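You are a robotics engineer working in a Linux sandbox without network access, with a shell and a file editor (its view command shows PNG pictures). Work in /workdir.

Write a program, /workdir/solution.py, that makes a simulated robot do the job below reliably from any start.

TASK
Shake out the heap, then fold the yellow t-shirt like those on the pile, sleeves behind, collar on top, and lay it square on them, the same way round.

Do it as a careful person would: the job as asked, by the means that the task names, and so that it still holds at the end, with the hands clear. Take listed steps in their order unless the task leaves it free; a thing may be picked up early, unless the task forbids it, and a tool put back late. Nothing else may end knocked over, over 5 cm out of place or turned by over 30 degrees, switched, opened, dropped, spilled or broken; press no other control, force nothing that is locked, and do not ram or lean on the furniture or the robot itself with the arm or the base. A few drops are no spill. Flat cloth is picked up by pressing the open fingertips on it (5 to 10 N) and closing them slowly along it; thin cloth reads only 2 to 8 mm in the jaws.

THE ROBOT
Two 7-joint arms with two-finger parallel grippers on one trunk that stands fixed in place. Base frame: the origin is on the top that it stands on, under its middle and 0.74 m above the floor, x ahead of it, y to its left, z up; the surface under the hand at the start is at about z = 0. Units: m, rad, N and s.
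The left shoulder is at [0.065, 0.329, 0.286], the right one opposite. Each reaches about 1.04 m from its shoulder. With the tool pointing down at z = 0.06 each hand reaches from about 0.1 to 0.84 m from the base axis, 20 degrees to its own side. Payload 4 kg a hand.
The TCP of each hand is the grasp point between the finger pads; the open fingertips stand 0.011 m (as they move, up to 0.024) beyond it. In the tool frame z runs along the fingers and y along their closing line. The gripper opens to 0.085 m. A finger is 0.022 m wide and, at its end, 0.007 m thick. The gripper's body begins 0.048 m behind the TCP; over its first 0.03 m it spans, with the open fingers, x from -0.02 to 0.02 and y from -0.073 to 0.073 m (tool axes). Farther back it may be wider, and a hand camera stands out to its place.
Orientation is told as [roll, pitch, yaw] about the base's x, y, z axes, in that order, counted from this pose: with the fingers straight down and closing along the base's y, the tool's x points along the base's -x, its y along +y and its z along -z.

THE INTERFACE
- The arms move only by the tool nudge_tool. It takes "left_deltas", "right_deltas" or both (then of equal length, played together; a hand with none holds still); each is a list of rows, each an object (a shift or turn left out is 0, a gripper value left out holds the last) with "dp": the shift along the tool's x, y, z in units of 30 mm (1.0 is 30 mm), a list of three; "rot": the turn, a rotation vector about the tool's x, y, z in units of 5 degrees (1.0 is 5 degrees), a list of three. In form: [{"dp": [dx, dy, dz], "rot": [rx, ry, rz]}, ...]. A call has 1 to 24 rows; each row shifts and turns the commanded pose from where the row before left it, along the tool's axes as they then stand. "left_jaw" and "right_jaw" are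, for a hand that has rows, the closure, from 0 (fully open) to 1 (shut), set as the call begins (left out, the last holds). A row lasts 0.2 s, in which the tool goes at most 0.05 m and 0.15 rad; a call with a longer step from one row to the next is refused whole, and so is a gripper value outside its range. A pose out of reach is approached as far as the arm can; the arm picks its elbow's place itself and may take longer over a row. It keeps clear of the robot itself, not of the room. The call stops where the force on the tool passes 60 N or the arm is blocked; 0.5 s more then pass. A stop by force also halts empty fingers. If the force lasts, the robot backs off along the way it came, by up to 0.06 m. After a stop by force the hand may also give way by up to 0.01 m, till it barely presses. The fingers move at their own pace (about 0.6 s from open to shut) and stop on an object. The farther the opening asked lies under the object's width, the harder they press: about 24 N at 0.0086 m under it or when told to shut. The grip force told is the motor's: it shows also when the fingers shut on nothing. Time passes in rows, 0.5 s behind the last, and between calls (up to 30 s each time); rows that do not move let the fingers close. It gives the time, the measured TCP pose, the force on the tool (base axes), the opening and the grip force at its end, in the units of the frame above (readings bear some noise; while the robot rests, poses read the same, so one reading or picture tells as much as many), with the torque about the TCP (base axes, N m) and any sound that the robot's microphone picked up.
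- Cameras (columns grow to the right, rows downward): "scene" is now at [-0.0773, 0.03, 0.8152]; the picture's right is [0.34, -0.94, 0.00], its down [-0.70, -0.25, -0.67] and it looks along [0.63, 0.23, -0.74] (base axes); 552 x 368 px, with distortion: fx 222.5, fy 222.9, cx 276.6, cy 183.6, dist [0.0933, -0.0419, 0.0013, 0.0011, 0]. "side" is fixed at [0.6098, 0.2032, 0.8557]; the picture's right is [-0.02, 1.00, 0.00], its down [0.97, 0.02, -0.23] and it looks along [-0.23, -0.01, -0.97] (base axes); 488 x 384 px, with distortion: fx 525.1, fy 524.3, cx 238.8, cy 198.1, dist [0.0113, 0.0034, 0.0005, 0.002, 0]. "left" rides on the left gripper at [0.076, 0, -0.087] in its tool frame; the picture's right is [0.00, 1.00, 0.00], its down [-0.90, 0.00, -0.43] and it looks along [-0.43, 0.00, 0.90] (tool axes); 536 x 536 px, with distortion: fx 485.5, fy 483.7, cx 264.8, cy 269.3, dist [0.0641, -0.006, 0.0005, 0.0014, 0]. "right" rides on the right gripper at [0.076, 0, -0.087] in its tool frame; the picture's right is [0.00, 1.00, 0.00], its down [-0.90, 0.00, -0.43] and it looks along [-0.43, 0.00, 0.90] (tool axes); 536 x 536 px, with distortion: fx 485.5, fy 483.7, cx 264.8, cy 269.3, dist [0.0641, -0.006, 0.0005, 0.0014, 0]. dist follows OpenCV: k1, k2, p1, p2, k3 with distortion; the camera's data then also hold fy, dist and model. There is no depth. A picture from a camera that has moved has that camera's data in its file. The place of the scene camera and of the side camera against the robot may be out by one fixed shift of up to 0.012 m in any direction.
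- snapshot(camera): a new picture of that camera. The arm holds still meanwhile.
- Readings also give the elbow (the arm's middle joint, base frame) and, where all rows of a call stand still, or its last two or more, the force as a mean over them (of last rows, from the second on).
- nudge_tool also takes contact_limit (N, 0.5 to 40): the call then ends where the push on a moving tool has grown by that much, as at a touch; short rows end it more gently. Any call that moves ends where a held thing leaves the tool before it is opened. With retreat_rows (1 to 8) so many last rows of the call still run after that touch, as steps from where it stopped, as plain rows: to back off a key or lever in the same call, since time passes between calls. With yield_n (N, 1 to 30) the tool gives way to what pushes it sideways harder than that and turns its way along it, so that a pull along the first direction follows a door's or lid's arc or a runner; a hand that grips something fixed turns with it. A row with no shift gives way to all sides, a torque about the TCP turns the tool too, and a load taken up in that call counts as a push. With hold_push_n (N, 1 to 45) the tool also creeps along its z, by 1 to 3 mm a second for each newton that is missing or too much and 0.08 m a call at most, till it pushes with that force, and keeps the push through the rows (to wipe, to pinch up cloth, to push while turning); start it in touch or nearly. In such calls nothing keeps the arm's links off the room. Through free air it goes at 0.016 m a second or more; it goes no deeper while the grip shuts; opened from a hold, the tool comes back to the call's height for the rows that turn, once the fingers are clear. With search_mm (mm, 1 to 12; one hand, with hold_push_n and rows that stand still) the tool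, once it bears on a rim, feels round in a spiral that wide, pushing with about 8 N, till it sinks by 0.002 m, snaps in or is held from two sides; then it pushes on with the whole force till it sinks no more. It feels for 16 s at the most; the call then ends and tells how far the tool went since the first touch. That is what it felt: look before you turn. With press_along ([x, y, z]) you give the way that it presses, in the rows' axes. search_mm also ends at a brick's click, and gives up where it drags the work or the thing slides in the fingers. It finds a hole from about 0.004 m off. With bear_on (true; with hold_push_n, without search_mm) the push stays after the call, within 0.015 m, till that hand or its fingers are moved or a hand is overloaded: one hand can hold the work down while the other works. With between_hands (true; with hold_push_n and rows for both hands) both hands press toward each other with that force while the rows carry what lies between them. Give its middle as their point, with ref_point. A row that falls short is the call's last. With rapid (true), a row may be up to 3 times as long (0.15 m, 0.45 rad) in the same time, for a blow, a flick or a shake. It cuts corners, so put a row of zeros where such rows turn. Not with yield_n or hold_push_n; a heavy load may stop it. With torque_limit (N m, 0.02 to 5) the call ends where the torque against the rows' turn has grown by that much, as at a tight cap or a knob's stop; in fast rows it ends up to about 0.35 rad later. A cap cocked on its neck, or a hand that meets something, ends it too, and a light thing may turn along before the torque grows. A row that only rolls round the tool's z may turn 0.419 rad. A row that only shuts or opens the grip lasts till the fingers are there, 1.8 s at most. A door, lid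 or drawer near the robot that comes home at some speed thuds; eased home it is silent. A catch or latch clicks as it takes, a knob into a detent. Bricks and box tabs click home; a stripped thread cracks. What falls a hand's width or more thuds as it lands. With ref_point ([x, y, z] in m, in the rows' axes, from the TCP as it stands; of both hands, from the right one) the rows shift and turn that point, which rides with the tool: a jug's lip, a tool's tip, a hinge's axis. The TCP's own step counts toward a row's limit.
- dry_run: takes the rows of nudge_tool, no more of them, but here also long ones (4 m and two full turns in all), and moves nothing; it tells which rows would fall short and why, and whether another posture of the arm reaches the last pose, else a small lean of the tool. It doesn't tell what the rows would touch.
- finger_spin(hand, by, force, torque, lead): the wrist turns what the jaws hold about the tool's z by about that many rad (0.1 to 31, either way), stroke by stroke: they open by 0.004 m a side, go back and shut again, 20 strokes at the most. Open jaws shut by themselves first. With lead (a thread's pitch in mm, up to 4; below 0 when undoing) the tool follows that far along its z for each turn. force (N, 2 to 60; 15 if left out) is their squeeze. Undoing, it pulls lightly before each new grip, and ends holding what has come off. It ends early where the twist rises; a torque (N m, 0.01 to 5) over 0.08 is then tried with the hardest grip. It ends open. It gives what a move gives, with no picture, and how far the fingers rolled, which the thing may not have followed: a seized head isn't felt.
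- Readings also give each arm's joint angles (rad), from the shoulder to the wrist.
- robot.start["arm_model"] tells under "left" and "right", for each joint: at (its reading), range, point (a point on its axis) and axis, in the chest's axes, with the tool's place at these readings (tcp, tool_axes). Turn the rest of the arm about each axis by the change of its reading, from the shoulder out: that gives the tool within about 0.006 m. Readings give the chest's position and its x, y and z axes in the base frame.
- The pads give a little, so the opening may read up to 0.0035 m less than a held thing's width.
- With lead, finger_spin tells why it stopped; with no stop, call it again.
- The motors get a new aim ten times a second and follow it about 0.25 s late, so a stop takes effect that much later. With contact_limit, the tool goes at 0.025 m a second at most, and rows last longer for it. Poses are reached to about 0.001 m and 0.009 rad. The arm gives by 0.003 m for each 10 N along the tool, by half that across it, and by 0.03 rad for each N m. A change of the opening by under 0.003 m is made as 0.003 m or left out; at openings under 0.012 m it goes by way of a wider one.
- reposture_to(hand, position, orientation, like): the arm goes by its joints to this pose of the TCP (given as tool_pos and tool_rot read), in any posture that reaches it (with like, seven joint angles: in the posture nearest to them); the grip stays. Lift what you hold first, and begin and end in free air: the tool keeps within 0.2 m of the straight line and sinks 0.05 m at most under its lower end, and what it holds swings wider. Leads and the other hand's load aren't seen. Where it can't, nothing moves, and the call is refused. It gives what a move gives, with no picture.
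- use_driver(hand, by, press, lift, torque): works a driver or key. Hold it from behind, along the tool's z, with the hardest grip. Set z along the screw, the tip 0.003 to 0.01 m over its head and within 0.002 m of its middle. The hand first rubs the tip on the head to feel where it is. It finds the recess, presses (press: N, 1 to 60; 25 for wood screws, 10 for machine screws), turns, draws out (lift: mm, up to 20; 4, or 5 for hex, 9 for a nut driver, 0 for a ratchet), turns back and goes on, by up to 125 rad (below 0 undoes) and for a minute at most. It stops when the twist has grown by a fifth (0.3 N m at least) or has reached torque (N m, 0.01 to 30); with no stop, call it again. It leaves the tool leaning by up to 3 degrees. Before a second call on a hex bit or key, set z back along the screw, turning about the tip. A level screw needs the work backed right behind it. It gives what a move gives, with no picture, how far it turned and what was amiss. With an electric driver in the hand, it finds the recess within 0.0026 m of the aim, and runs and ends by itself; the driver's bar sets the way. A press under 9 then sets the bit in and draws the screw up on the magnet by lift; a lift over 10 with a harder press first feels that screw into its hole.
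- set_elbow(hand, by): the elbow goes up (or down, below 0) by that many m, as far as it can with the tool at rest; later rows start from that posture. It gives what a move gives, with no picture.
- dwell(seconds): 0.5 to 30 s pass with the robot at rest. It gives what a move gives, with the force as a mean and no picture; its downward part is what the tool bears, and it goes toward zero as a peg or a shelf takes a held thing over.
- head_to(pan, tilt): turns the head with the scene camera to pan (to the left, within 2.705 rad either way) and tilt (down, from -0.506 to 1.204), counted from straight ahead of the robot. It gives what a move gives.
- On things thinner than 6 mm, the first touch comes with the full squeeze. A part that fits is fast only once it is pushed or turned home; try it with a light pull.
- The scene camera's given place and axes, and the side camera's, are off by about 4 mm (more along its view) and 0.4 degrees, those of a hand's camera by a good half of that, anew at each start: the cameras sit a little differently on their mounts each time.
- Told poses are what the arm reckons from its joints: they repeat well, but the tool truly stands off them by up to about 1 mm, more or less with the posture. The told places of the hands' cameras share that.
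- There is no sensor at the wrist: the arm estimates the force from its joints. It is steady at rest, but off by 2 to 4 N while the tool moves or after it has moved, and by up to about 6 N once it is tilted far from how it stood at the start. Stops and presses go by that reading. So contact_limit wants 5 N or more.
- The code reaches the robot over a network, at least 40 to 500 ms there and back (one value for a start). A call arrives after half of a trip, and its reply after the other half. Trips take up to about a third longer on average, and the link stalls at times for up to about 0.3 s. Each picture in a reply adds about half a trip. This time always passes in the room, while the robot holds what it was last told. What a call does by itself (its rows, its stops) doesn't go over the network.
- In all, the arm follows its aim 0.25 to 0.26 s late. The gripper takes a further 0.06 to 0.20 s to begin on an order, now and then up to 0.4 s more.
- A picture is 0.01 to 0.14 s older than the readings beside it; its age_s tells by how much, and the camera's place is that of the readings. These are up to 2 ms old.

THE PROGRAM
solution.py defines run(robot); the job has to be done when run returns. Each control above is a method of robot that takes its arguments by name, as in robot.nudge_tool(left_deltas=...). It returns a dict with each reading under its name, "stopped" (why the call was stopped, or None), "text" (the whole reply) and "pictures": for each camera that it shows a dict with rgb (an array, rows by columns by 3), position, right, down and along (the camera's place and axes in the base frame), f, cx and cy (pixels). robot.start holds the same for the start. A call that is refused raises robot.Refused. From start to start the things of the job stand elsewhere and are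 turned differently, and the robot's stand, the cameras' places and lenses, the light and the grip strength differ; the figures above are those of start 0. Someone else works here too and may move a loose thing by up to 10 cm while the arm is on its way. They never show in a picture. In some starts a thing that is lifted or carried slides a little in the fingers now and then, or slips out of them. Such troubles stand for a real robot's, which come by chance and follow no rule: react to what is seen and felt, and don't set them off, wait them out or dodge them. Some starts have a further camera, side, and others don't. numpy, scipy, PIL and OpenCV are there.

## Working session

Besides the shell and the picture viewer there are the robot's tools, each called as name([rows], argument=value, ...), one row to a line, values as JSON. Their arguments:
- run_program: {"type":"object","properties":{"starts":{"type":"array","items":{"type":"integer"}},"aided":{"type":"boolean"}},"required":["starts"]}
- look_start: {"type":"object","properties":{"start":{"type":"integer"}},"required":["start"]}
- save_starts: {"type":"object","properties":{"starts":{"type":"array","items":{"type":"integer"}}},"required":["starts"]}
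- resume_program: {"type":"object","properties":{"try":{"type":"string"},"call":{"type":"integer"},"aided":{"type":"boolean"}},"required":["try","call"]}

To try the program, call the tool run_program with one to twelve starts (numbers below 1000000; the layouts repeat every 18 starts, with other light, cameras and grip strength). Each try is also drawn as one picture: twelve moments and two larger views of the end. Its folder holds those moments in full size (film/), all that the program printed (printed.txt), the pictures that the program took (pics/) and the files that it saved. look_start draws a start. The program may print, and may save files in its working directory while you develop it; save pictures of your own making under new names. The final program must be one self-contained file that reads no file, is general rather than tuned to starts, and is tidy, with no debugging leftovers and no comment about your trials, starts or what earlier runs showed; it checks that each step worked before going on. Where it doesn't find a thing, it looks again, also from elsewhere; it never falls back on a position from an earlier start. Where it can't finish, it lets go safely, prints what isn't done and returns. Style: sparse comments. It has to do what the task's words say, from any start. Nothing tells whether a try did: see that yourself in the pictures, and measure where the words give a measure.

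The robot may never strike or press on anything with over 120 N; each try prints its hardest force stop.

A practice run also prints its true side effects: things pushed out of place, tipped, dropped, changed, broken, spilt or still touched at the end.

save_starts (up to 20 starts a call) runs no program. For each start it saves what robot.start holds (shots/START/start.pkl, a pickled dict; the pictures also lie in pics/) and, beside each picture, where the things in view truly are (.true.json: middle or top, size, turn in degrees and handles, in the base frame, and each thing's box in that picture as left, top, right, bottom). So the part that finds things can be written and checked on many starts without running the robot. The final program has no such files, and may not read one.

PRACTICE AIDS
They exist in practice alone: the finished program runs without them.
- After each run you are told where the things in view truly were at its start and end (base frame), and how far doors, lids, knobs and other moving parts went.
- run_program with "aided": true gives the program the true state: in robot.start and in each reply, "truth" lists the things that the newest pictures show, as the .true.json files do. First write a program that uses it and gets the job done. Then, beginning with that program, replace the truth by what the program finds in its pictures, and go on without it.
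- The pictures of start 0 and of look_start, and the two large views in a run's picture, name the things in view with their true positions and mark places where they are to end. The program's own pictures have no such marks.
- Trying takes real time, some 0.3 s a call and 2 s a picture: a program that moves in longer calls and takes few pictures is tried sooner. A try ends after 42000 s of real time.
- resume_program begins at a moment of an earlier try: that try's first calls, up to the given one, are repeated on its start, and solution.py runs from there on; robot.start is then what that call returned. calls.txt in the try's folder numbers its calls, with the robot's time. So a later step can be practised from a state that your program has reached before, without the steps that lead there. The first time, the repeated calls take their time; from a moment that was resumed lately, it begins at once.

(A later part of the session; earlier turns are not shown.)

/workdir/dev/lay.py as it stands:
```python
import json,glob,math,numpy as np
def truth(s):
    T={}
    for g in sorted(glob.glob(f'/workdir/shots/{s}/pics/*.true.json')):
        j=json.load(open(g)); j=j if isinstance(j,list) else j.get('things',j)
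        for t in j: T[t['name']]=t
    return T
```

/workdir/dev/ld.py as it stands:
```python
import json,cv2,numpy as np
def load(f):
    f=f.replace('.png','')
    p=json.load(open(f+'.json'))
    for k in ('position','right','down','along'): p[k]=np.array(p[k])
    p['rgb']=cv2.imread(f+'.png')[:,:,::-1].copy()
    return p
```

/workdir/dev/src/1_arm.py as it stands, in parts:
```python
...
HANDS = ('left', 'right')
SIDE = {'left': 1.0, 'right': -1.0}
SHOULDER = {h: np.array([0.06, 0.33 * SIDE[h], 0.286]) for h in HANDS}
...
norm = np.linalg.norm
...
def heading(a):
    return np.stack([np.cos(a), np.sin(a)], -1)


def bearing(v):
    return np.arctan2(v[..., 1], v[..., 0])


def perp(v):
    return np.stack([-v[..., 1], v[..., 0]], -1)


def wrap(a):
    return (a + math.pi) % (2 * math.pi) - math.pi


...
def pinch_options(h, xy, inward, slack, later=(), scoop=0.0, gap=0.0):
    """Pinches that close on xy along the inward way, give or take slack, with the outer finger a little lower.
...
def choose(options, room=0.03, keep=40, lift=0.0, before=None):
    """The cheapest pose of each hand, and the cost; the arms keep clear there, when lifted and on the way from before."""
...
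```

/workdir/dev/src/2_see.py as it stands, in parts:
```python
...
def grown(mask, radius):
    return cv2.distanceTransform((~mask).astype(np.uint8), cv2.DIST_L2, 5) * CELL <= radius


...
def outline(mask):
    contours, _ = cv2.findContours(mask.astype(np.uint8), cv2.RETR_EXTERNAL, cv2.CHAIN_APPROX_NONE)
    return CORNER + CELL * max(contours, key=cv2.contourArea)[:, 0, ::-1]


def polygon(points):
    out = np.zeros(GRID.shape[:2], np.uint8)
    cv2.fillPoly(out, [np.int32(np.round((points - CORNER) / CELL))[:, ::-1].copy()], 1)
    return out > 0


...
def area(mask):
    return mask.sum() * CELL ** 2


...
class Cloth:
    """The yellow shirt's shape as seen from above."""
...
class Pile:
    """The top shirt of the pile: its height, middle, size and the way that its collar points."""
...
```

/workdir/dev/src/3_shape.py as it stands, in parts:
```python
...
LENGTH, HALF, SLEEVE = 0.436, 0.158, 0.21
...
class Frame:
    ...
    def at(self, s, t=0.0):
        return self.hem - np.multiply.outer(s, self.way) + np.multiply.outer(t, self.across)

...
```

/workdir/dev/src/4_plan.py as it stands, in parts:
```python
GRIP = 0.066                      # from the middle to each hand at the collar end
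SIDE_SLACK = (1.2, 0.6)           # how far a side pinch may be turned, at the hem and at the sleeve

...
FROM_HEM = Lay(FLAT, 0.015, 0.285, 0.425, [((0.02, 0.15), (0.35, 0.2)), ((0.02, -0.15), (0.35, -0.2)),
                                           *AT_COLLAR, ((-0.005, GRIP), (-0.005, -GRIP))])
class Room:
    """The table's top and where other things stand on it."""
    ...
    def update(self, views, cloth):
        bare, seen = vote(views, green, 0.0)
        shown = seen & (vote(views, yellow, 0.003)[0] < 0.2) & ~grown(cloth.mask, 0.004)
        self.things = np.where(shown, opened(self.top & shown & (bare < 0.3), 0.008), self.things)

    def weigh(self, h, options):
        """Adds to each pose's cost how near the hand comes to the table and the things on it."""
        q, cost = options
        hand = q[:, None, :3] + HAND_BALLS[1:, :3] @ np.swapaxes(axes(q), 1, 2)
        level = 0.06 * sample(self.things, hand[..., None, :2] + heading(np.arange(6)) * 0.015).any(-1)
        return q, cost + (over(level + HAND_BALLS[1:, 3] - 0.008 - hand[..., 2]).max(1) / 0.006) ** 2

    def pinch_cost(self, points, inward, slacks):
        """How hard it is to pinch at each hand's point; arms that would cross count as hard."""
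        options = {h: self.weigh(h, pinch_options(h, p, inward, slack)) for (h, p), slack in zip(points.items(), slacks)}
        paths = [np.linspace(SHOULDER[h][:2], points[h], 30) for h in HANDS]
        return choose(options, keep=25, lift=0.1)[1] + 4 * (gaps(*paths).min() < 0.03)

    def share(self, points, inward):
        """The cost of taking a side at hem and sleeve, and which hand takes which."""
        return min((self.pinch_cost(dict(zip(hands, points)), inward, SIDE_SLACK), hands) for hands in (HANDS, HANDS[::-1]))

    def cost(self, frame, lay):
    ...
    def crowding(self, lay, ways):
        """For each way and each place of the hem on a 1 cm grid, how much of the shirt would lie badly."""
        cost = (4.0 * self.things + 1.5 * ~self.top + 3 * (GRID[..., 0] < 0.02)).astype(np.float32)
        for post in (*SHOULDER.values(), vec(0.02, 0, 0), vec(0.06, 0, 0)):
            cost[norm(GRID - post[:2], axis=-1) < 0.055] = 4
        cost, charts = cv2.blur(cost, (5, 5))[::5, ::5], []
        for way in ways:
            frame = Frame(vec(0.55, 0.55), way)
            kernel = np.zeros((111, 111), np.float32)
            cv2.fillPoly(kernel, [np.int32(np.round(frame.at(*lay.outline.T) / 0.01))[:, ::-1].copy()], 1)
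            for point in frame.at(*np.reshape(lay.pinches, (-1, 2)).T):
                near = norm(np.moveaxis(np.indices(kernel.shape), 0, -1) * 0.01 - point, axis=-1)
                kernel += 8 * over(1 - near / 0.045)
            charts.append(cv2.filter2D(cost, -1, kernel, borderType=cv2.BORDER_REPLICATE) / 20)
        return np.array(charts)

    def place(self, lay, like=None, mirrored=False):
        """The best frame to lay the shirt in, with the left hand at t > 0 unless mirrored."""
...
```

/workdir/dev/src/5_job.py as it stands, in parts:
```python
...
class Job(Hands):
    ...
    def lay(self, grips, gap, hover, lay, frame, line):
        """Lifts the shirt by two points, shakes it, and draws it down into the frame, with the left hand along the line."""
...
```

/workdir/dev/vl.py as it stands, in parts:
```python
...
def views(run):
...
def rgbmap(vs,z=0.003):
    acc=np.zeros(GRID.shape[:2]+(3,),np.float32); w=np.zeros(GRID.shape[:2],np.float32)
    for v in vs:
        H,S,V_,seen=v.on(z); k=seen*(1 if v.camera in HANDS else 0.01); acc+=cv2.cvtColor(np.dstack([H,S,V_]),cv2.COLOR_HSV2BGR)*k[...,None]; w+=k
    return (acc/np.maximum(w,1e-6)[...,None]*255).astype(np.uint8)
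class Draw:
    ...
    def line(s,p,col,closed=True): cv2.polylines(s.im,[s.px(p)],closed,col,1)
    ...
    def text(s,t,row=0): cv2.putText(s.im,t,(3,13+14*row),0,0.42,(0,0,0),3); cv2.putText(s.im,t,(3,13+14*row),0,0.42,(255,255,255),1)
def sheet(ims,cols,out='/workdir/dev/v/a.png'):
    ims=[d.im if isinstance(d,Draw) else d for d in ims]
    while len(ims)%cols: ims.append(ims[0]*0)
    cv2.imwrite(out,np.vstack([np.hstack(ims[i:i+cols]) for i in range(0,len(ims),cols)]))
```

View /workdir/dev/v/a.png

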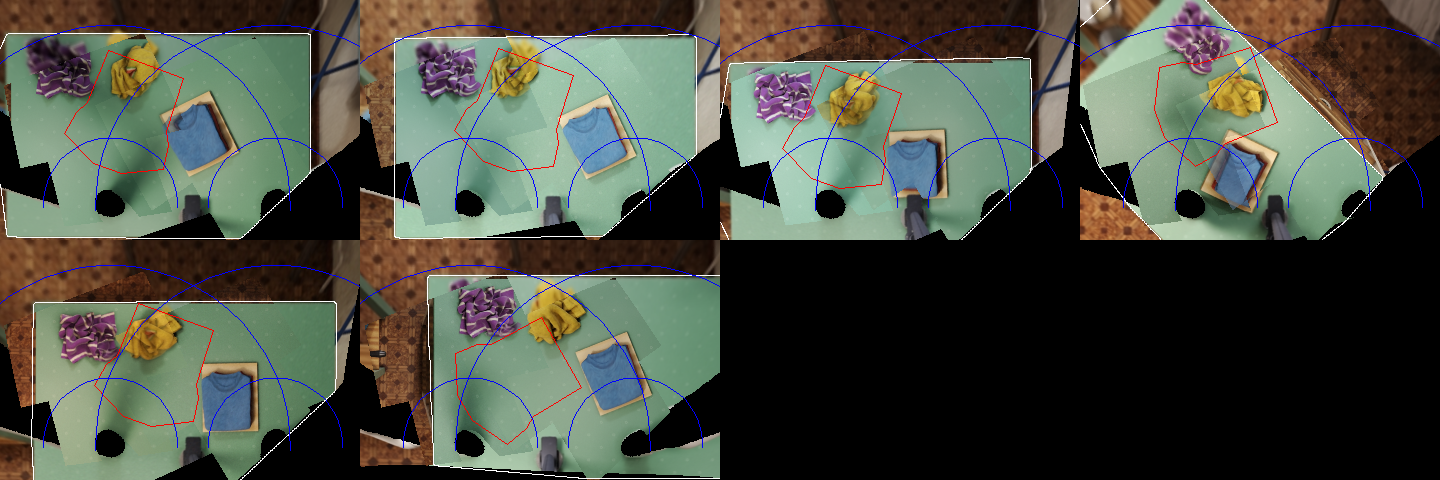

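```bash
cd /workdir/dev; cat seq.py | head -60; cat t7.py; ls ../runs | sed 's/_start/ /' | awk '$1>=8{print $2%18, $1"_start"$2}' | sort -n | awk '{a[$1]=a[$1]" "$2} END{for(k in a) print k, a[k]}' | sort -n
```

```text
# python3 seq.py RUN starts... : one row of top views per start
from vl import *
def looks(run):
    vs=[v for v in views(run) if v.camera in HANDS and 'look' in v.tag]
    return [vs[i:i+2] for i in range(0,len(vs)-1,2)]
def middle(L,z):
    m=blob(vote(L,yellow,z)[0]>0.5); return GRID[m].mean(0) if m.any() else vec(0.4,0)
if __name__=='__main__':
    rows=[]; first=int(os.environ.get('FIRST',3)); px=int(os.environ.get('PX',200))
    for S in sys.argv[2:]:
        Ls=looks(f'../runs/{sys.argv[1]}_start{S}')[first:]; row=[]
        for i,L in enumerate(Ls):
            c=middle(L,0.005); A=area(vote(L,yellow,0.005)[0]>0.5); half=0.3 if A>0.1 else 0.26 if A>0.065 else 0.18
            d=Draw(rgbmap(L[-1:] if i==len(Ls)-1 else L,0.06 if i==len(Ls)-1 else 0.005),c,half,(px+.5)*CELL/2/half); d.text(f'{S} #{L[0].n}'); row.append(d.im[:px,:px])
        rows.append(row)
    n=max(map(len,rows)); sheet([im for r in rows for im in r+[r[0]*0]*(n-len(r))],n)
# truth of hem corners / neck in the measured packet's frame (s from the fold edge)
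from vl import *
for run in sorted(glob.glob(f'../runs/{sys.argv[1]}_start*')):
    T=None; out=[]
    for l in open(run+'/log.txt'):
        if l.startswith('   truth'):
            T=[json.loads(x) for x in re.findall(r'\[\[.*?\]\]|\[.*?\]',l)]
        if l.startswith('# patted'): break
        m=re.match(r'# packet \[(.*?)\] (\S+) size (\S+) (\S+) fill (\S+)',l)
        if m and T:
            c=vec(*map(float,m[1].split())); u=heading(math.radians(float(m[2]))); L=float(m[3]); f=lambda p:'%3.0f/%3.0f'%(((p[:2]-c)@u+L/2)*1e3,(p[:2]-c)@perp(u)*1e3)
            out.append('%s L%3.0f W%3.0f hem %s %s neck %s'%('P' if T[0][2]>0.04 else 't',L*1e3,float(m[4])*1e3,*[f(np.array(p)) for p in T[1][:2]+[T[2]]]))
    print(run[-3:],' | '.join(out[:1]+[o for o in out if o[0]=='P'][:1]))
0  009_start216 010_start216 012_start252
1  009_start217 010_start217 011_start235 012_start253
2  009_start218 010_start218 011_start236 012_start254
3  009_start219 012_start255
4  009_start220 011_start238 012_start256
5  009_start221
6  009_start222 012_start258
7  008_start43 008_start61 011_start241 012_start259
8  009_start224 011_start242 012_start260
9  009_start225 011_start243 012_start261
10  008_start100 008_start28 008_start46 008_start64 008_start82 011_start244 012_start262
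11  008_start101 008_start119 008_start47 008_start65 008_start83 011_start245 012_start263
12  009_start228
13  011_start247
14  009_start230 012_start266
15  011_start249
16  009_start232 011_start250
17  011_start251
```

```bash
cd /workdir/dev; cat vl.py | head -50; cat > p5.py <<'E'
# placement study on real surveys: attitudes of the pinches at the planned place
from seq import *
import pickle
RUNS={0:'012_start252',1:'012_start253',2:'012_start254',3:'012_start255',4:'012_start256',5:'009_start221',6:'012_start258',7:'012_start259',8:'012_start260',9:'012_start261',10:'012_start262',11:'012_start263',12:'009_start228',13:'011_start247',14:'012_start266',15:'011_start249',16:'011_start250',17:'011_start251'}
def load(L):
    fn=f'/tmp/room{L}.pkl'
    if not os.path.exists(fn):
        vs=views('../runs/'+RUNS[L])[:3]; room=Room(vs); cloth=Cloth(vs,grown(room.top,0.03)); room.update(vs,cloth)
        pickle.dump((room.top,room.things,rgbmap(vs),Pile(vs,0.05).mask),open(fn,'wb'))
    room=Room.__new__(Room); room.top,room.things,rgb,room.pile=pickle.load(open(fn,'rb')); return room,rgb
def att(q,inward):
    c=perp(heading(q[3])); off=wrap(2*(bearing(c)-bearing(inward)))/2
    return '%3.0f/%3.0f'%(math.degrees(off),math.degrees(q[4:]@heading(q[3])))
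if __name__=='__main__':
    ims=[]
    for L in map(int,sys.argv[1:]):
        room,rgb=load(L); f=room.place(FROM_HEM); out=[]
        for k in (1,-1):
            pts=[f.at(0.02,0.135*k),f.at(0.35,0.18*k)]; c,hands=room.share(pts,f.across)
            q=choose({h:room.weigh(h,pinch_options(h,p,f.across,sl)) for h,p,sl in zip(hands,pts,SIDE_SLACK)},lift=0.08)[0]
            out.append('%+d %s %4.1f '%(k,hands[0][0],c)+' '.join(att(q[h],f.across) for h in hands))
        for s in (0.39,0.02):
            q,c=choose({h:room.weigh(h,pinch_options(h,f.at(s,SIDE[h]*0.07),f.way,0.3)) for h in HANDS},lift=0.08)
            out.append('%4.1f '%c+' '.join(att(q[h],f.way) for h in HANDS))
        far=norm(f.at(0.02,0.135)-SHOULDER['right'][:2])
        print('L%2d'%L,f.hem.round(2),'%4.0f'%math.degrees(bearing(f.way)),'far %.2f over %3.0f |'%(far,area(polygon(f.at(*FROM_HEM.outline.T))&room.things)*1e4),' | '.join(out),flush=True)
        d=Draw(rgb,(0.4,0.15),0.42,0.68); d.line(f.at(*FROM_HEM.outline.T),(0,0,255)); d.text('L%d'%L); ims.append(d.im)
    sheet(ims,5)
E
(python3 p5.py 0 1 2 3 4 5 6 7 8 > /tmp/a.txt 2>&1 & python3 p5.py 9 10 11 12 13 14 15 16 17 > /tmp/b.txt 2>&1; wait; cat /tmp/a.txt /tmp/b.txt)
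```

```text
# load the views of a run with the readings from its log
import sys,glob,re,json,os
sys.path.insert(0,'/workdir/dev')
exec(''.join(open(f).read() for f in sorted(glob.glob('/workdir/dev/src/[1-7]*.py'))))
from ld import load
import lay
def views(run):
    pics=sorted(f for f in glob.glob(run+'/pics/*.png') if not os.path.basename(f).startswith('000_')); out=[]; rd={}; k=0; tag=''
    for line in open(run+'/log.txt'):
        m=re.match(r'\s+([lr]) (\[.*?\]) (\[.*?\])',line)
        if m:
            h={'l':'left','r':'right'}[m[1]]; q=np.r_[json.loads(m[2]),np.radians(json.loads(m[3]))]; R=axes(q)
            rd=dict(rd); rd[h+'_tool_pos']=q[:3]; rd[h+'_tool_rot']=Rotation.from_matrix(R@DOWN).as_euler('xyz'); rd[h+'_elbow']=posture(h,q,R)[0]
        m=re.match(r'(\d+) snap (\w+)',line)
        if m and k<len(pics):
            v=View(m[2],load(pics[k]),rd); v.n=int(m[1]); v.file=pics[k]; v.tag=tag; out.append(v); k+=1
        m=re.match(r'\d+ \[.*?\] \w+ (\S*)',line)
        if m: tag=m[1]
    return out
def rgbmap(vs,z=0.003):
    acc=np.zeros(GRID.shape[:2]+(3,),np.float32); w=np.zeros(GRID.shape[:2],np.float32)
    for v in vs:
        H,S,V_,seen=v.on(z); k=seen*(1 if v.camera in HANDS else 0.01); acc+=cv2.cvtColor(np.dstack([H,S,V_]),cv2.COLOR_HSV2BGR)*k[...,None]; w+=k
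    return (acc/np.maximum(w,1e-6)[...,None]*255).astype(np.uint8)
class Draw:
    def __init__(s,im,c,half,scale):
        s.c=np.array(c[:2]); s.half=half; s.k=scale/CELL; n=int(2*half*s.k)
        X,Y=np.meshgrid(s.c[0]+half-np.arange(n)/s.k,s.c[1]+half-np.arange(n)/s.k,indexing='ij')
        s.im=cv2.remap(im,((Y-CORNER[1])/CELL).astype(np.float32),((X-CORNER[0])/CELL).astype(np.float32),cv2.INTER_LINEAR)
    def px(s,p): p=np.array(p)[...,:2]; return np.int32(np.round((s.c+s.half-p)*s.k))[...,::-1].copy()
    def line(s,p,col,closed=True): cv2.polylines(s.im,[s.px(p)],closed,col,1)
    def dot(s,p,col,r=3): cv2.circle(s.im,tuple(int(a) for a in s.px(p)),r,col,-1)
    def text(s,t,row=0): cv2.putText(s.im,t,(3,13+14*row),0,0.42,(0,0,0),3); cv2.putText(s.im,t,(3,13+14*row),0,0.42,(255,255,255),1)
def sheet(ims,cols,out='/workdir/dev/v/a.png'):
    ims=[d.im if isinstance(d,Draw) else d for d in ims]
    while len(ims)%cols: ims.append(ims[0]*0)
    cv2.imwrite(out,np.vstack([np.hstack(ims[i:i+cols]) for i in range(0,len(ims),cols)]))
L 0 [0.62 0.19]  -20 far 0.88 over  20 | +1 r  2.6  46/-36   0/  0 | -1 r  0.1   0/  0   0/  5 |  0.2 -11/ 10   0/ -5 |  0.2   0/  5   0/-10
L 1 [0.54 0.04]  -70 far 0.74 over  70 | +1 r  0.5 -23/-10   0/  0 | -1 r  0.7   0/  0  23/ 15 |  0.7  -6/-10  11/ 15 |  0.2   0/ 10   0/ -5
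L 2 [ 0.64 -0.04]  -70 far 0.78 over   3 | +1 r  1.3 -46/-21   0/  0 | -1 r  0.0   0/  0   0/  0 |  0.2   0/  5   0/-10 |  0.6   0/ -5   0/-15
L 3 [0.57 0.07]  -20 far 0.76 over   1 | +1 r  0.6  23/-15   0/  5 | -1 r  0.0   0/  0   0/  0 |  1.6 -17/ 31   0/  0 |  0.2   0/  5   0/-10
L 4 [0.63 0.07]  -20 far 0.80 over   1 | +1 r  1.2  23/-26   0/  0 | -1 r  0.0   0/  0   0/  0 |  0.5 -11/ 15   0/ -5 |  0.2   0/  0   0/  5
L 5 [0.55 0.06]  -30 far 0.75 over   0 | +1 r  0.5  23/-15   0/  0 | -1 l  0.0   0/  0   0/  0 |  0.7 -11/ 21   0/  0 |  0.2   0/  5   0/-10
L 6 [0.63 0.  ]  -20 far 0.76 over  11 | +1 r  0.5  23/-15   0/  0 | -1 r  0.0   0/  0   0/  0 |  0.3 -11/ 10   0/ -5 |  0.1   0/  0   0/  0
L 7 [0.57 0.01]  -20 far 0.72 over   9 | +1 r  0.1   0/ -5   0/  5 | -1 r  0.0   0/  0   0/  0 |  1.6 -17/ 31   0/  0 |  0.1   0/  0   0/  5
L 8 [ 0.43 -0.03]  -60 far 0.61 over   1 | +1 r  0.0   0/  0   0/  0 | -1 l  0.5   0/  0 -23/-15 |  2.6  17/ 26 -17/ 10 |  0.2   0/  5   0/-10
L 9 [0.55 0.02]  -30 far 0.72 over  29 | +1 r  0.2  23/ -5   0/  0 | -1 r  0.2  23/  0   0/  0 |  0.7 -17/ 21   0/  0 |  0.2   0/  5   0/-10
L10 [ 0.65 -0.01]  -20 far 0.77 over   7 | +1 r  0.5  23/-15   0/  0 | -1 r  0.0   0/  0   0/  0 |  0.2   0/  5   0/-10 |  0.1   0/  0   0/  0
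L11 [ 0.64 -0.02]  -20 far 0.75 over   0 | +1 r  0.4  23/-10   0/  0 | -1 r  0.0   0/  0   0/  0 |  0.2   0/  5   0/-10 |  0.1   0/  0   0/  0
L12 [0.61 0.09]  -30 far 0.81 over  24 | +1 r  1.5  46/-21   0/  0 | -1 r  0.0   0/  0   0/  0 |  0.2   0/ 10   0/ -5 |  0.2   0/  5   0/-10
L13 [0.65 0.08]  -20 far 0.82 over   4 | +1 r  1.6  46/-21   0/  0 | -1 r  0.0   0/  0   0/  0 |  0.2  -6/ 10   0/ -5 |  0.2   0/  0   0/  5
L14 [0.56 0.2 ]  -20 far 0.85 over  17 | +1 r  2.1  46/-31   0/  0 | -1 l  0.1   0/ -5   0/ -5 |  2.3  -6/ 21   0/-10 |  0.2   0/  5   0/-10
L15 [ 0.63 -0.01]  -20 far 0.75 over   0 | +1 r  0.4  23/-10   0/  0 | -1 r  0.0   0/  0   0/  0 |  0.3 -11/  5   0/-10 |  0.1   0/  0   0/  0
L16 [ 0.4  -0.02]  -70 far 0.59 over   1 | +1 r  0.0   0/  0   0/  0 | -1 r  1.7   0/  0  11/ 31 |  1.6   0/ 21 -17/-15 |  0.2   0/ 10   0/ -5
L17 [ 0.4  -0.08]  -70 far 0.56 over   1 | +1 r  0.0   0/  0   0/  0 | -1 r  0.8   0/  0   0/ 21 |  0.5   0/  5  17/-15 |  0.2   0/  5   0/-10
```

```bash
cd /workdir/dev; python3 - <<'E'
import re
p='src/4_plan.py'; s=open(p).read()
s=s.replace("SIDE_SLACK = (1.2, 0.6)           # how far a side pinch may be turned, at the hem and at the sleeve",
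"SIDE_SLACK = (0.45, 0.3)          # how far a side pinch may be turned, at the hem and at the sleeve\nONE_HANDED = 5.0                  # the cost of folding a side with one hand")
s=s.replace("""        return min((self.pinch_cost(dict(zip(hands, points)), inward, SIDE_SLACK), hands) for hands in (HANDS, HANDS[::-1]))
""","""        shares = [(self.pinch_cost(dict(zip(hands, points)), inward, SIDE_SLACK), hands) for hands in (HANDS, HANDS[::-1])]
        if min(shares)[0] > ONE_HANDED:
            shares += [(ONE_HANDED + sum(self.weigh(h, pinch_options(h, p, inward, 0.2))[1].min() for p in points), (h, h))
                       for h in HANDS]
        return min(shares)
""")
s=s.replace("""            cv2.fillPoly(kernel, [np.int32(np.round(frame.at(*lay.outline.T) / 0.01))[:, ::-1].copy()], 1)
""","""            for width, weight in ((SLEEVE, 0.25), (0.125, 1)):
                corners = frame.at(lay.outline[:, 0], np.clip(lay.outline[:, 1], -width, width))
                cv2.fillPoly(kernel, [np.int32(np.round(corners / 0.01))[:, ::-1].copy()], weight)
""")
open(p,'w').write(s)
E
sed -i 's/for h,p,sl in zip(hands,pts,SIDE_SLACK)},lift=0.08)\[0\]/for h,p,sl in zip(hands,pts,SIDE_SLACK)},lift=0.08)[0]/; s/(k,hands\[0\]\[0\],c)/(k,hands[0][0]+hands[1][0],c)/' p5.py
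(python3 p5.py 1 2 5 6 7 8 9 10 11 15 > /tmp/a.txt 2>&1 & (sleep 30; python3 p5.py 16 17 0 3 4 12 13 14) > /tmp/b.txt 2>&1; wait; cat /tmp/a.txt /tmp/b.txt; python3 p5.py 0 14 4 12 13 >/dev/null)
```

```text
L 1 [0.54 0.03]  -70 far 0.74 over  75 | +1 rl  0.4 -17/-10   0/  0 | -1 rl  0.7   0/  0  17/ 15 |  0.6   0/  0  11/ 10 |  0.2   0/ 10   0/ -5
L 2 [ 0.62 -0.06]  -70 far 0.76 over  20 | +1 rl  0.9 -26/-21   0/  0 | -1 rl  0.0   0/  0   0/  0 |  0.2   0/ 10   0/ -5 |  0.6   0/ -5   0/-15
L 5 [0.55 0.06]  -30 far 0.75 over   0 | +1 rl  0.5  17/-15   0/  0 | -1 lr  0.0   0/  0   0/  0 |  0.7 -11/ 21   0/  0 |  0.2   0/  5   0/-10
L 6 [0.63 0.  ]  -20 far 0.76 over  11 | +1 rl  0.4   9/-15   0/  0 | -1 rl  0.0   0/  0   0/  0 |  0.3 -11/ 10   0/ -5 |  0.1   0/  0   0/  0
L 7 [0.57 0.  ]  -20 far 0.71 over  10 | +1 rl  0.1   0/ -5   0/  5 | -1 rl  0.0   0/  0   0/  0 |  1.6 -17/ 31   0/  0 |  0.1   0/  0   0/  0
L 8 [ 0.61 -0.05]  -30 far 0.73 over  42 | +1 rl  0.2   0/-10   0/  0 | -1 rl  0.0   0/  0   0/  0 |  0.2   0/  5   0/-10 |  0.2   0/  5   0/-10
L 9 [0.51 0.03]  -40 far 0.71 over  42 | +1 rl  0.1   9/ -5   0/  0 | -1 lr  0.1   0/ -5   0/ -5 |  0.5 -11/ 15   0/ -5 |  0.2   0/  5   0/-10
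L10 [ 0.64 -0.01]  -20 far 0.76 over   7 | +1 rl  0.4   9/-15   0/  0 | -1 rl  0.0   0/  0   0/  0 |  0.2   0/  5   0/-10 |  0.1   0/  0   0/  0
L11 [ 0.64 -0.03]  -20 far 0.75 over   0 | +1 rl  0.3  17/-10   0/  0 | -1 rl  0.0   0/  0   0/  0 |  0.2   0/  5   0/-10 |  0.1   0/  0   0/  0
L15 [ 0.62 -0.02]  -20 far 0.74 over   3 | +1 rl  0.2   9/-10   0/  0 | -1 rl  0.0   0/  0   0/  0 |  0.3 -11/ 10   0/ -5 |  0.1   0/  0   0/  0
L16 [ 0.62 -0.02]  -20 far 0.74 over  33 | +1 rl  1.7  -9/ -5   0/  0 | -1 rl  0.0   0/  0   0/  0 |  0.3 -11/ 10   0/ -5 |  0.1   0/  0   0/  0
L17 [ 0.57 -0.08]  -30 far 0.68 over  17 | +1 rl  0.0   0/  0   0/  0 | -1 rl  0.0   0/  0   0/  0 |  0.3 -11/ 10   0/ -5 |  0.2   0/  0   0/  5
L 0 [0.61 0.16]  -30 far 0.86 over  24 | +1 ll  5.0   0/  0   0/  0 | -1 rl  0.2   0/  0   0/ 10 |  0.2   0/ 10   0/ -5 |  0.2   0/  5   0/-10
L 3 [0.55 0.04]  -30 far 0.73 over  16 | +1 rl  0.3  17/-10   0/  0 | -1 rl  0.0   0/  0   0/  0 |  0.7 -11/ 21   0/  0 |  0.2   0/  5   0/-10
L 4 [0.63 0.05]  -20 far 0.79 over   9 | +1 rl  0.9  26/-21   0/  0 | -1 rl  0.0   0/  0   0/  0 |  0.5 -11/ 15   0/ -5 |  0.1   0/  0   0/  5
L12 [0.61 0.09]  -30 far 0.81 over  24 | +1 rl  1.7  26/-31   0/  0 | -1 rl  0.0   0/  0   0/  0 |  0.2   0/ 10   0/ -5 |  0.2   0/  5   0/-10
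L13 [0.65 0.07]  -20 far 0.82 over   6 | +1 rl  1.2  26/-26   0/  0 | -1 rl  0.0   0/  0   0/  0 |  0.2  -6/ 10   0/ -5 |  0.2   0/  0   0/  5
L14 [0.55 0.12]  -30 far 0.79 over  50 | +1 rl  1.4  26/-26   0/  0 | -1 lr  0.1   0/ -5 -11/ -5 |  0.8 -11/ 15   6/ -5 |  0.2   0/  5   0/-10
```

View /workdir/dev/v/a.png

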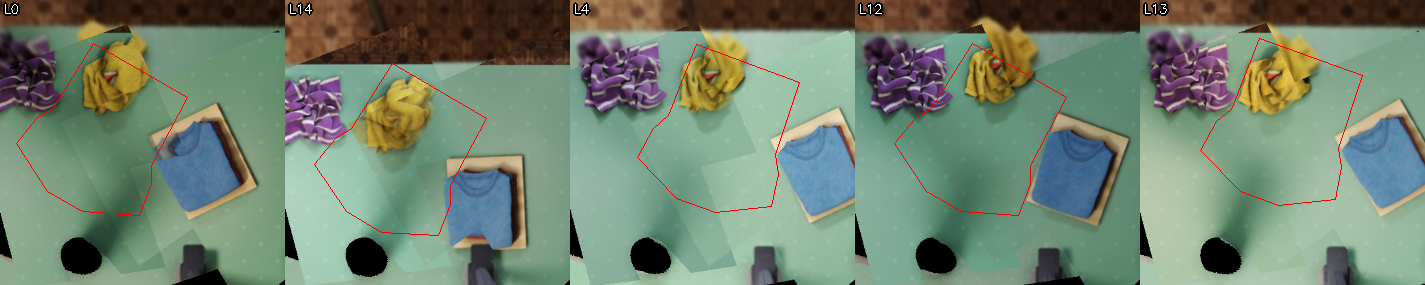

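```bash
cd /workdir/dev; python3 p5.py 8 9 16 17 1 2 3 7 5 6 >/dev/null
```

```text
(no output)
```

View /workdir/dev/v/a.png

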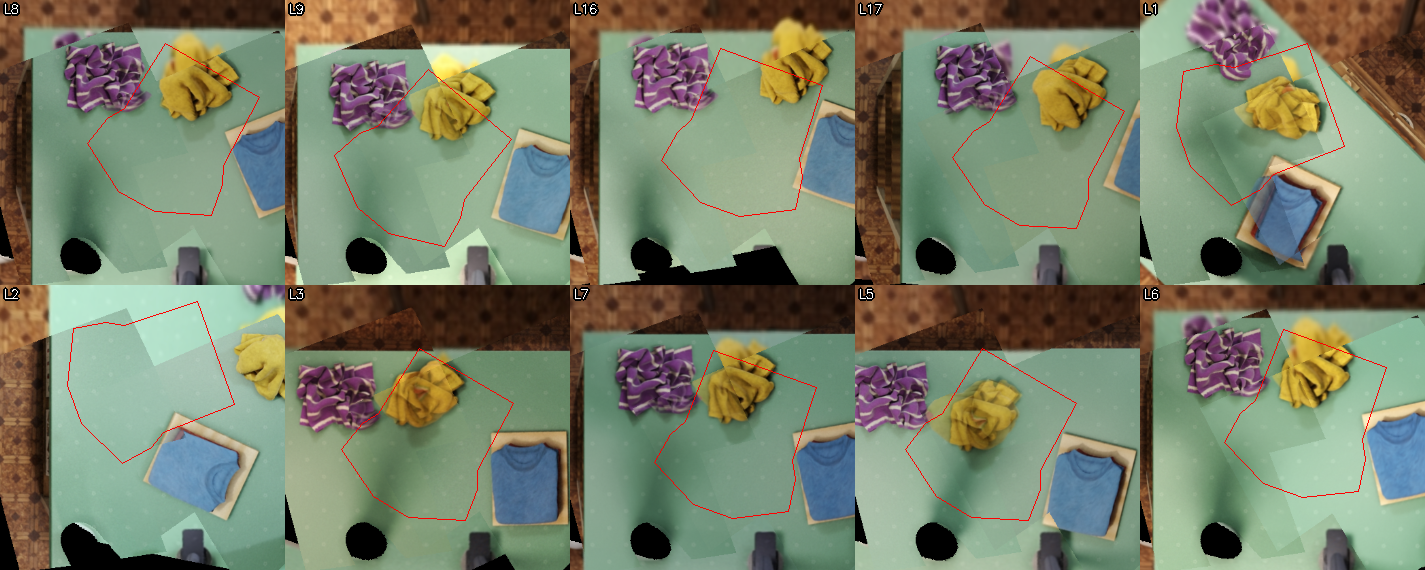

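```bash
cd /workdir/dev; python3 t7.py 012; for s in 253 254 258 261 262 263; do echo $s; grep -B8 -m1 "^# DONE" ../runs/012_start$s/log.txt | grep -E "truth|# packet" | tail -2 | cut -c1-330; done; python3 -c "
import lay,json
T=lay.truth(0)
for k,v in T.items(): print(k, json.dumps(v)[:600])
"
```

```text
252 t L222 W218 hem 210/ 70 180/-60 neck 213/ 14 | P L206 W227 hem 200/ 90 180/-63 neck 188/  7
253 t L219 W191 hem 180/ 39 181/-51 neck 213/  3 | P L205 W200 hem 161/ 43 174/-43 neck 195/  6
254 t L227 W200 hem 162/ 55 180/-45 neck 221/  8 | P L218 W202 hem 169/ 50 174/-37 neck 184/ 21
255 t L232 W195 hem 178/ 25 186/-53 neck 218/ -3 | P L213 W195 hem 167/ 19 174/-52 neck 196/-21
256 
258 t L221 W185 hem 192/ 53 182/-35 neck 211/ -3 | P L207 W191 hem 184/ 52 172/-30 neck 181/  0
259 t L218 W203 hem 193/ 37 187/-49 neck 201/  1 | P L218 W205 hem 187/ 34 184/-51 neck 210/ -7
260 t L224 W188 hem 178/ 48 178/-44 neck 199/-11 | P L209 W192 hem 175/ 34 169/-44 neck 191/  2
261 t L221 W194 hem 177/ 55 193/-45 neck 209/  2 | P L204 W195 hem 165/ 56 176/-49 neck 198/  6
262 t L233 W198 hem 182/ 32 182/-46 neck 225/  3 | P L222 W195 hem 173/ 37 166/-42 neck 206/-13
263 t L227 W187 hem 180/ 23 186/-34 neck 210/  5 | P L223 W190 hem 175/ 25 192/-30 neck 206/  3
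266 t L220 W207 hem 197/ 73 196/-46 neck 207/ 15 | P L222 W208 hem 191/ 72 181/-41 neck 209/ 17
253
   truth [0.192, 0.125, 0.066] [[0.265, 0.134, 0.069], [0.236, 0.052, 0.07], [0.178, 0.08, 0.061], [0.229, 0.14, 0.056]] [0.278, 0.085, 0.056] 0.27 0.088 C [[0.227, 0.01, 0.076], [0.315, 0.167, 0.054], [0.147, 0.252, 0.061], [0.065, 0.081, 0.057]]
# packet [0.1937 0.1239] -28.2 size 0.205 0.200 fill 0.91 motif 36 beyond [[6, -1], [-11, 18], [-1, 0], [-18, 17]]
254
   truth [0.312, -0.013, 0.066] [[0.327, -0.092, 0.062], [0.247, -0.059, 0.068], [0.249, -0.024, 0.07], [0.364, -0.058, 0.067]] [0.295, -0.093, 0.055] 0.26 0.089 C [[0.339, -0.142, 0.06], [0.438, 0.018, 0.057], [0.27, 0.117, 0.059], [0.197, -0.039, 0.065]]
# packet [ 0.3086 -0.0164] -116.1 size 0.218 0.202 fill 0.85 motif 30 beyond [[-6, 13], [-16, 5], [11, -5], [1, 23]]
258
   truth [0.322, -0.219, 0.066] [[0.391, -0.149, 0.065], [0.399, -0.232, 0.065], [0.358, -0.261, 0.065], [0.322, -0.155, 0.068]] [0.401, -0.2, 0.053] 0.25 0.088 C [[0.43, -0.262, 0.063], [0.408, -0.12, 0.059], [0.208, -0.159, 0.077], [0.255, -0.331, 0.07]]
# packet [ 0.3255 -0.2191] 14.0 size 0.207 0.191 fill 0.91 motif 38 beyond [[-14, 1], [-12, 2], [0, 4], [2, -1]]
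261
   truth [0.282, -0.197, 0.066] [[0.36, -0.156, 0.075], [0.346, -0.261, 0.065], [0.293, -0.269, 0.065], [0.281, -0.149, 0.057]] [0.381, -0.213, 0.054] 0.27 0.088 C [[0.393, -0.135, 0.064], [0.209, -0.083, 0.071], [0.168, -0.266, 0.063], [0.364, -0.292, 0.069]]
# packet [ 0.286  -0.1958] -13.6 size 0.204 0.195 fill 0.88 motif 27 beyond [[-6, 2], [-6, 9], [-8, 9], [-8, 2]]
262
   truth [0.33, -0.237, 0.064] [[0.387, -0.18, 0.063], [0.403, -0.258, 0.069], [0.394, -0.304, 0.067], [0.34, -0.183, 0.064]] [0.433, -0.218, 0.053] 0.27 0.088 C [[0.454, -0.273, 0.06], [0.397, -0.132, 0.064], [0.208, -0.171, 0.059], [0.265, -0.355, 0.076]]
# packet [ 0.338  -0.2332] 16.6 size 0.222 0.195 fill 0.90 motif 31 beyond [[5, -1], [-1, 7], [4, 0], [-2, 6]]
263
   truth [0.328, -0.248, 0.065] [[0.405, -0.234, 0.066], [0.417, -0.29, 0.06], [0.342, -0.312, 0.061], [0.337, -0.213, 0.062]] [0.434, -0.258, 0.063] 0.27 0.09 C [[0.427, -0.176, 0.057], [0.235, -0.15, 0.066], [0.229, -0.327, 0.075], [0.435, -0.33, 0.062]]
# packet [ 0.3396 -0.2534] -4.6 size 0.223 0.190 fill 0.89 motif 36 beyond [[14, -6], [-1, 13], [3, -5], [-12, 12]]
yellow t-shirt {"name": "yellow t-shirt", "centre": [0.596, 0.236, 0.032], "corners": [[0.7, 0.207, 0.002], [0.511, 0.325, 0.003], [0.488, 0.272, 0.004], [0.66, 0.127, 0.008]], "top_z": 0.111, "own_corners": [[0.518, 0.221, 0.001], [0.588, 0.239, 0.001], [0.659, 0.146, 0.001], [0.53, 0.305, 0.001]], "lies_open": 0.21, "neck": [0.682, 0.226, 0.005], "box": [193, 244, 324, 384]}
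folded blue t-shirt {"name": "folded blue t-shirt", "centre": [0.349, -0.026, 0.041], "size": [0.189, 0.229, 0.021], "yaw": -63.0, "tilt": 0, "foot_top_z": [0.031, 0.052], "box": [37, 79, 178, 225]}
folded red t-shirt {"name": "folded red t-shirt", "centre": [0.352, -0.033, 0.02], "size": [0.189, 0.229, 0.021], "yaw": -65.0, "tilt": 0, "foot_top_z": [0.008, 0.032], "box": [68, 181, 175, 227]}
washing board {"name": "washing board", "centre": [0.351, -0.028, 0.005], "size": [0.22, 0.27, 0.01], "yaw": -64.0, "tilt": 0, "foot_top_z": [0.0, 0.01], "box": [23, 67, 202, 259]}
purple towel {"name": "purple towel", "centre": [0.598, 0.523, 0.016], "corners": [[0.693, 0.419, 0.012], [0.684, 0.628, 0.001], [0.509, 0.628, 0.001], [0.518, 0.407, 0.001]], "top_z": 0.049, "own_corners": [[0.53, 0.397, 0.001], [0.693, 0.419, 0.012], [0.653, 0.626, 0.001], [0.509, 0.628, 0.001]], "lies_open": 0.29, "box": [367, 246, 493, 382]}
```

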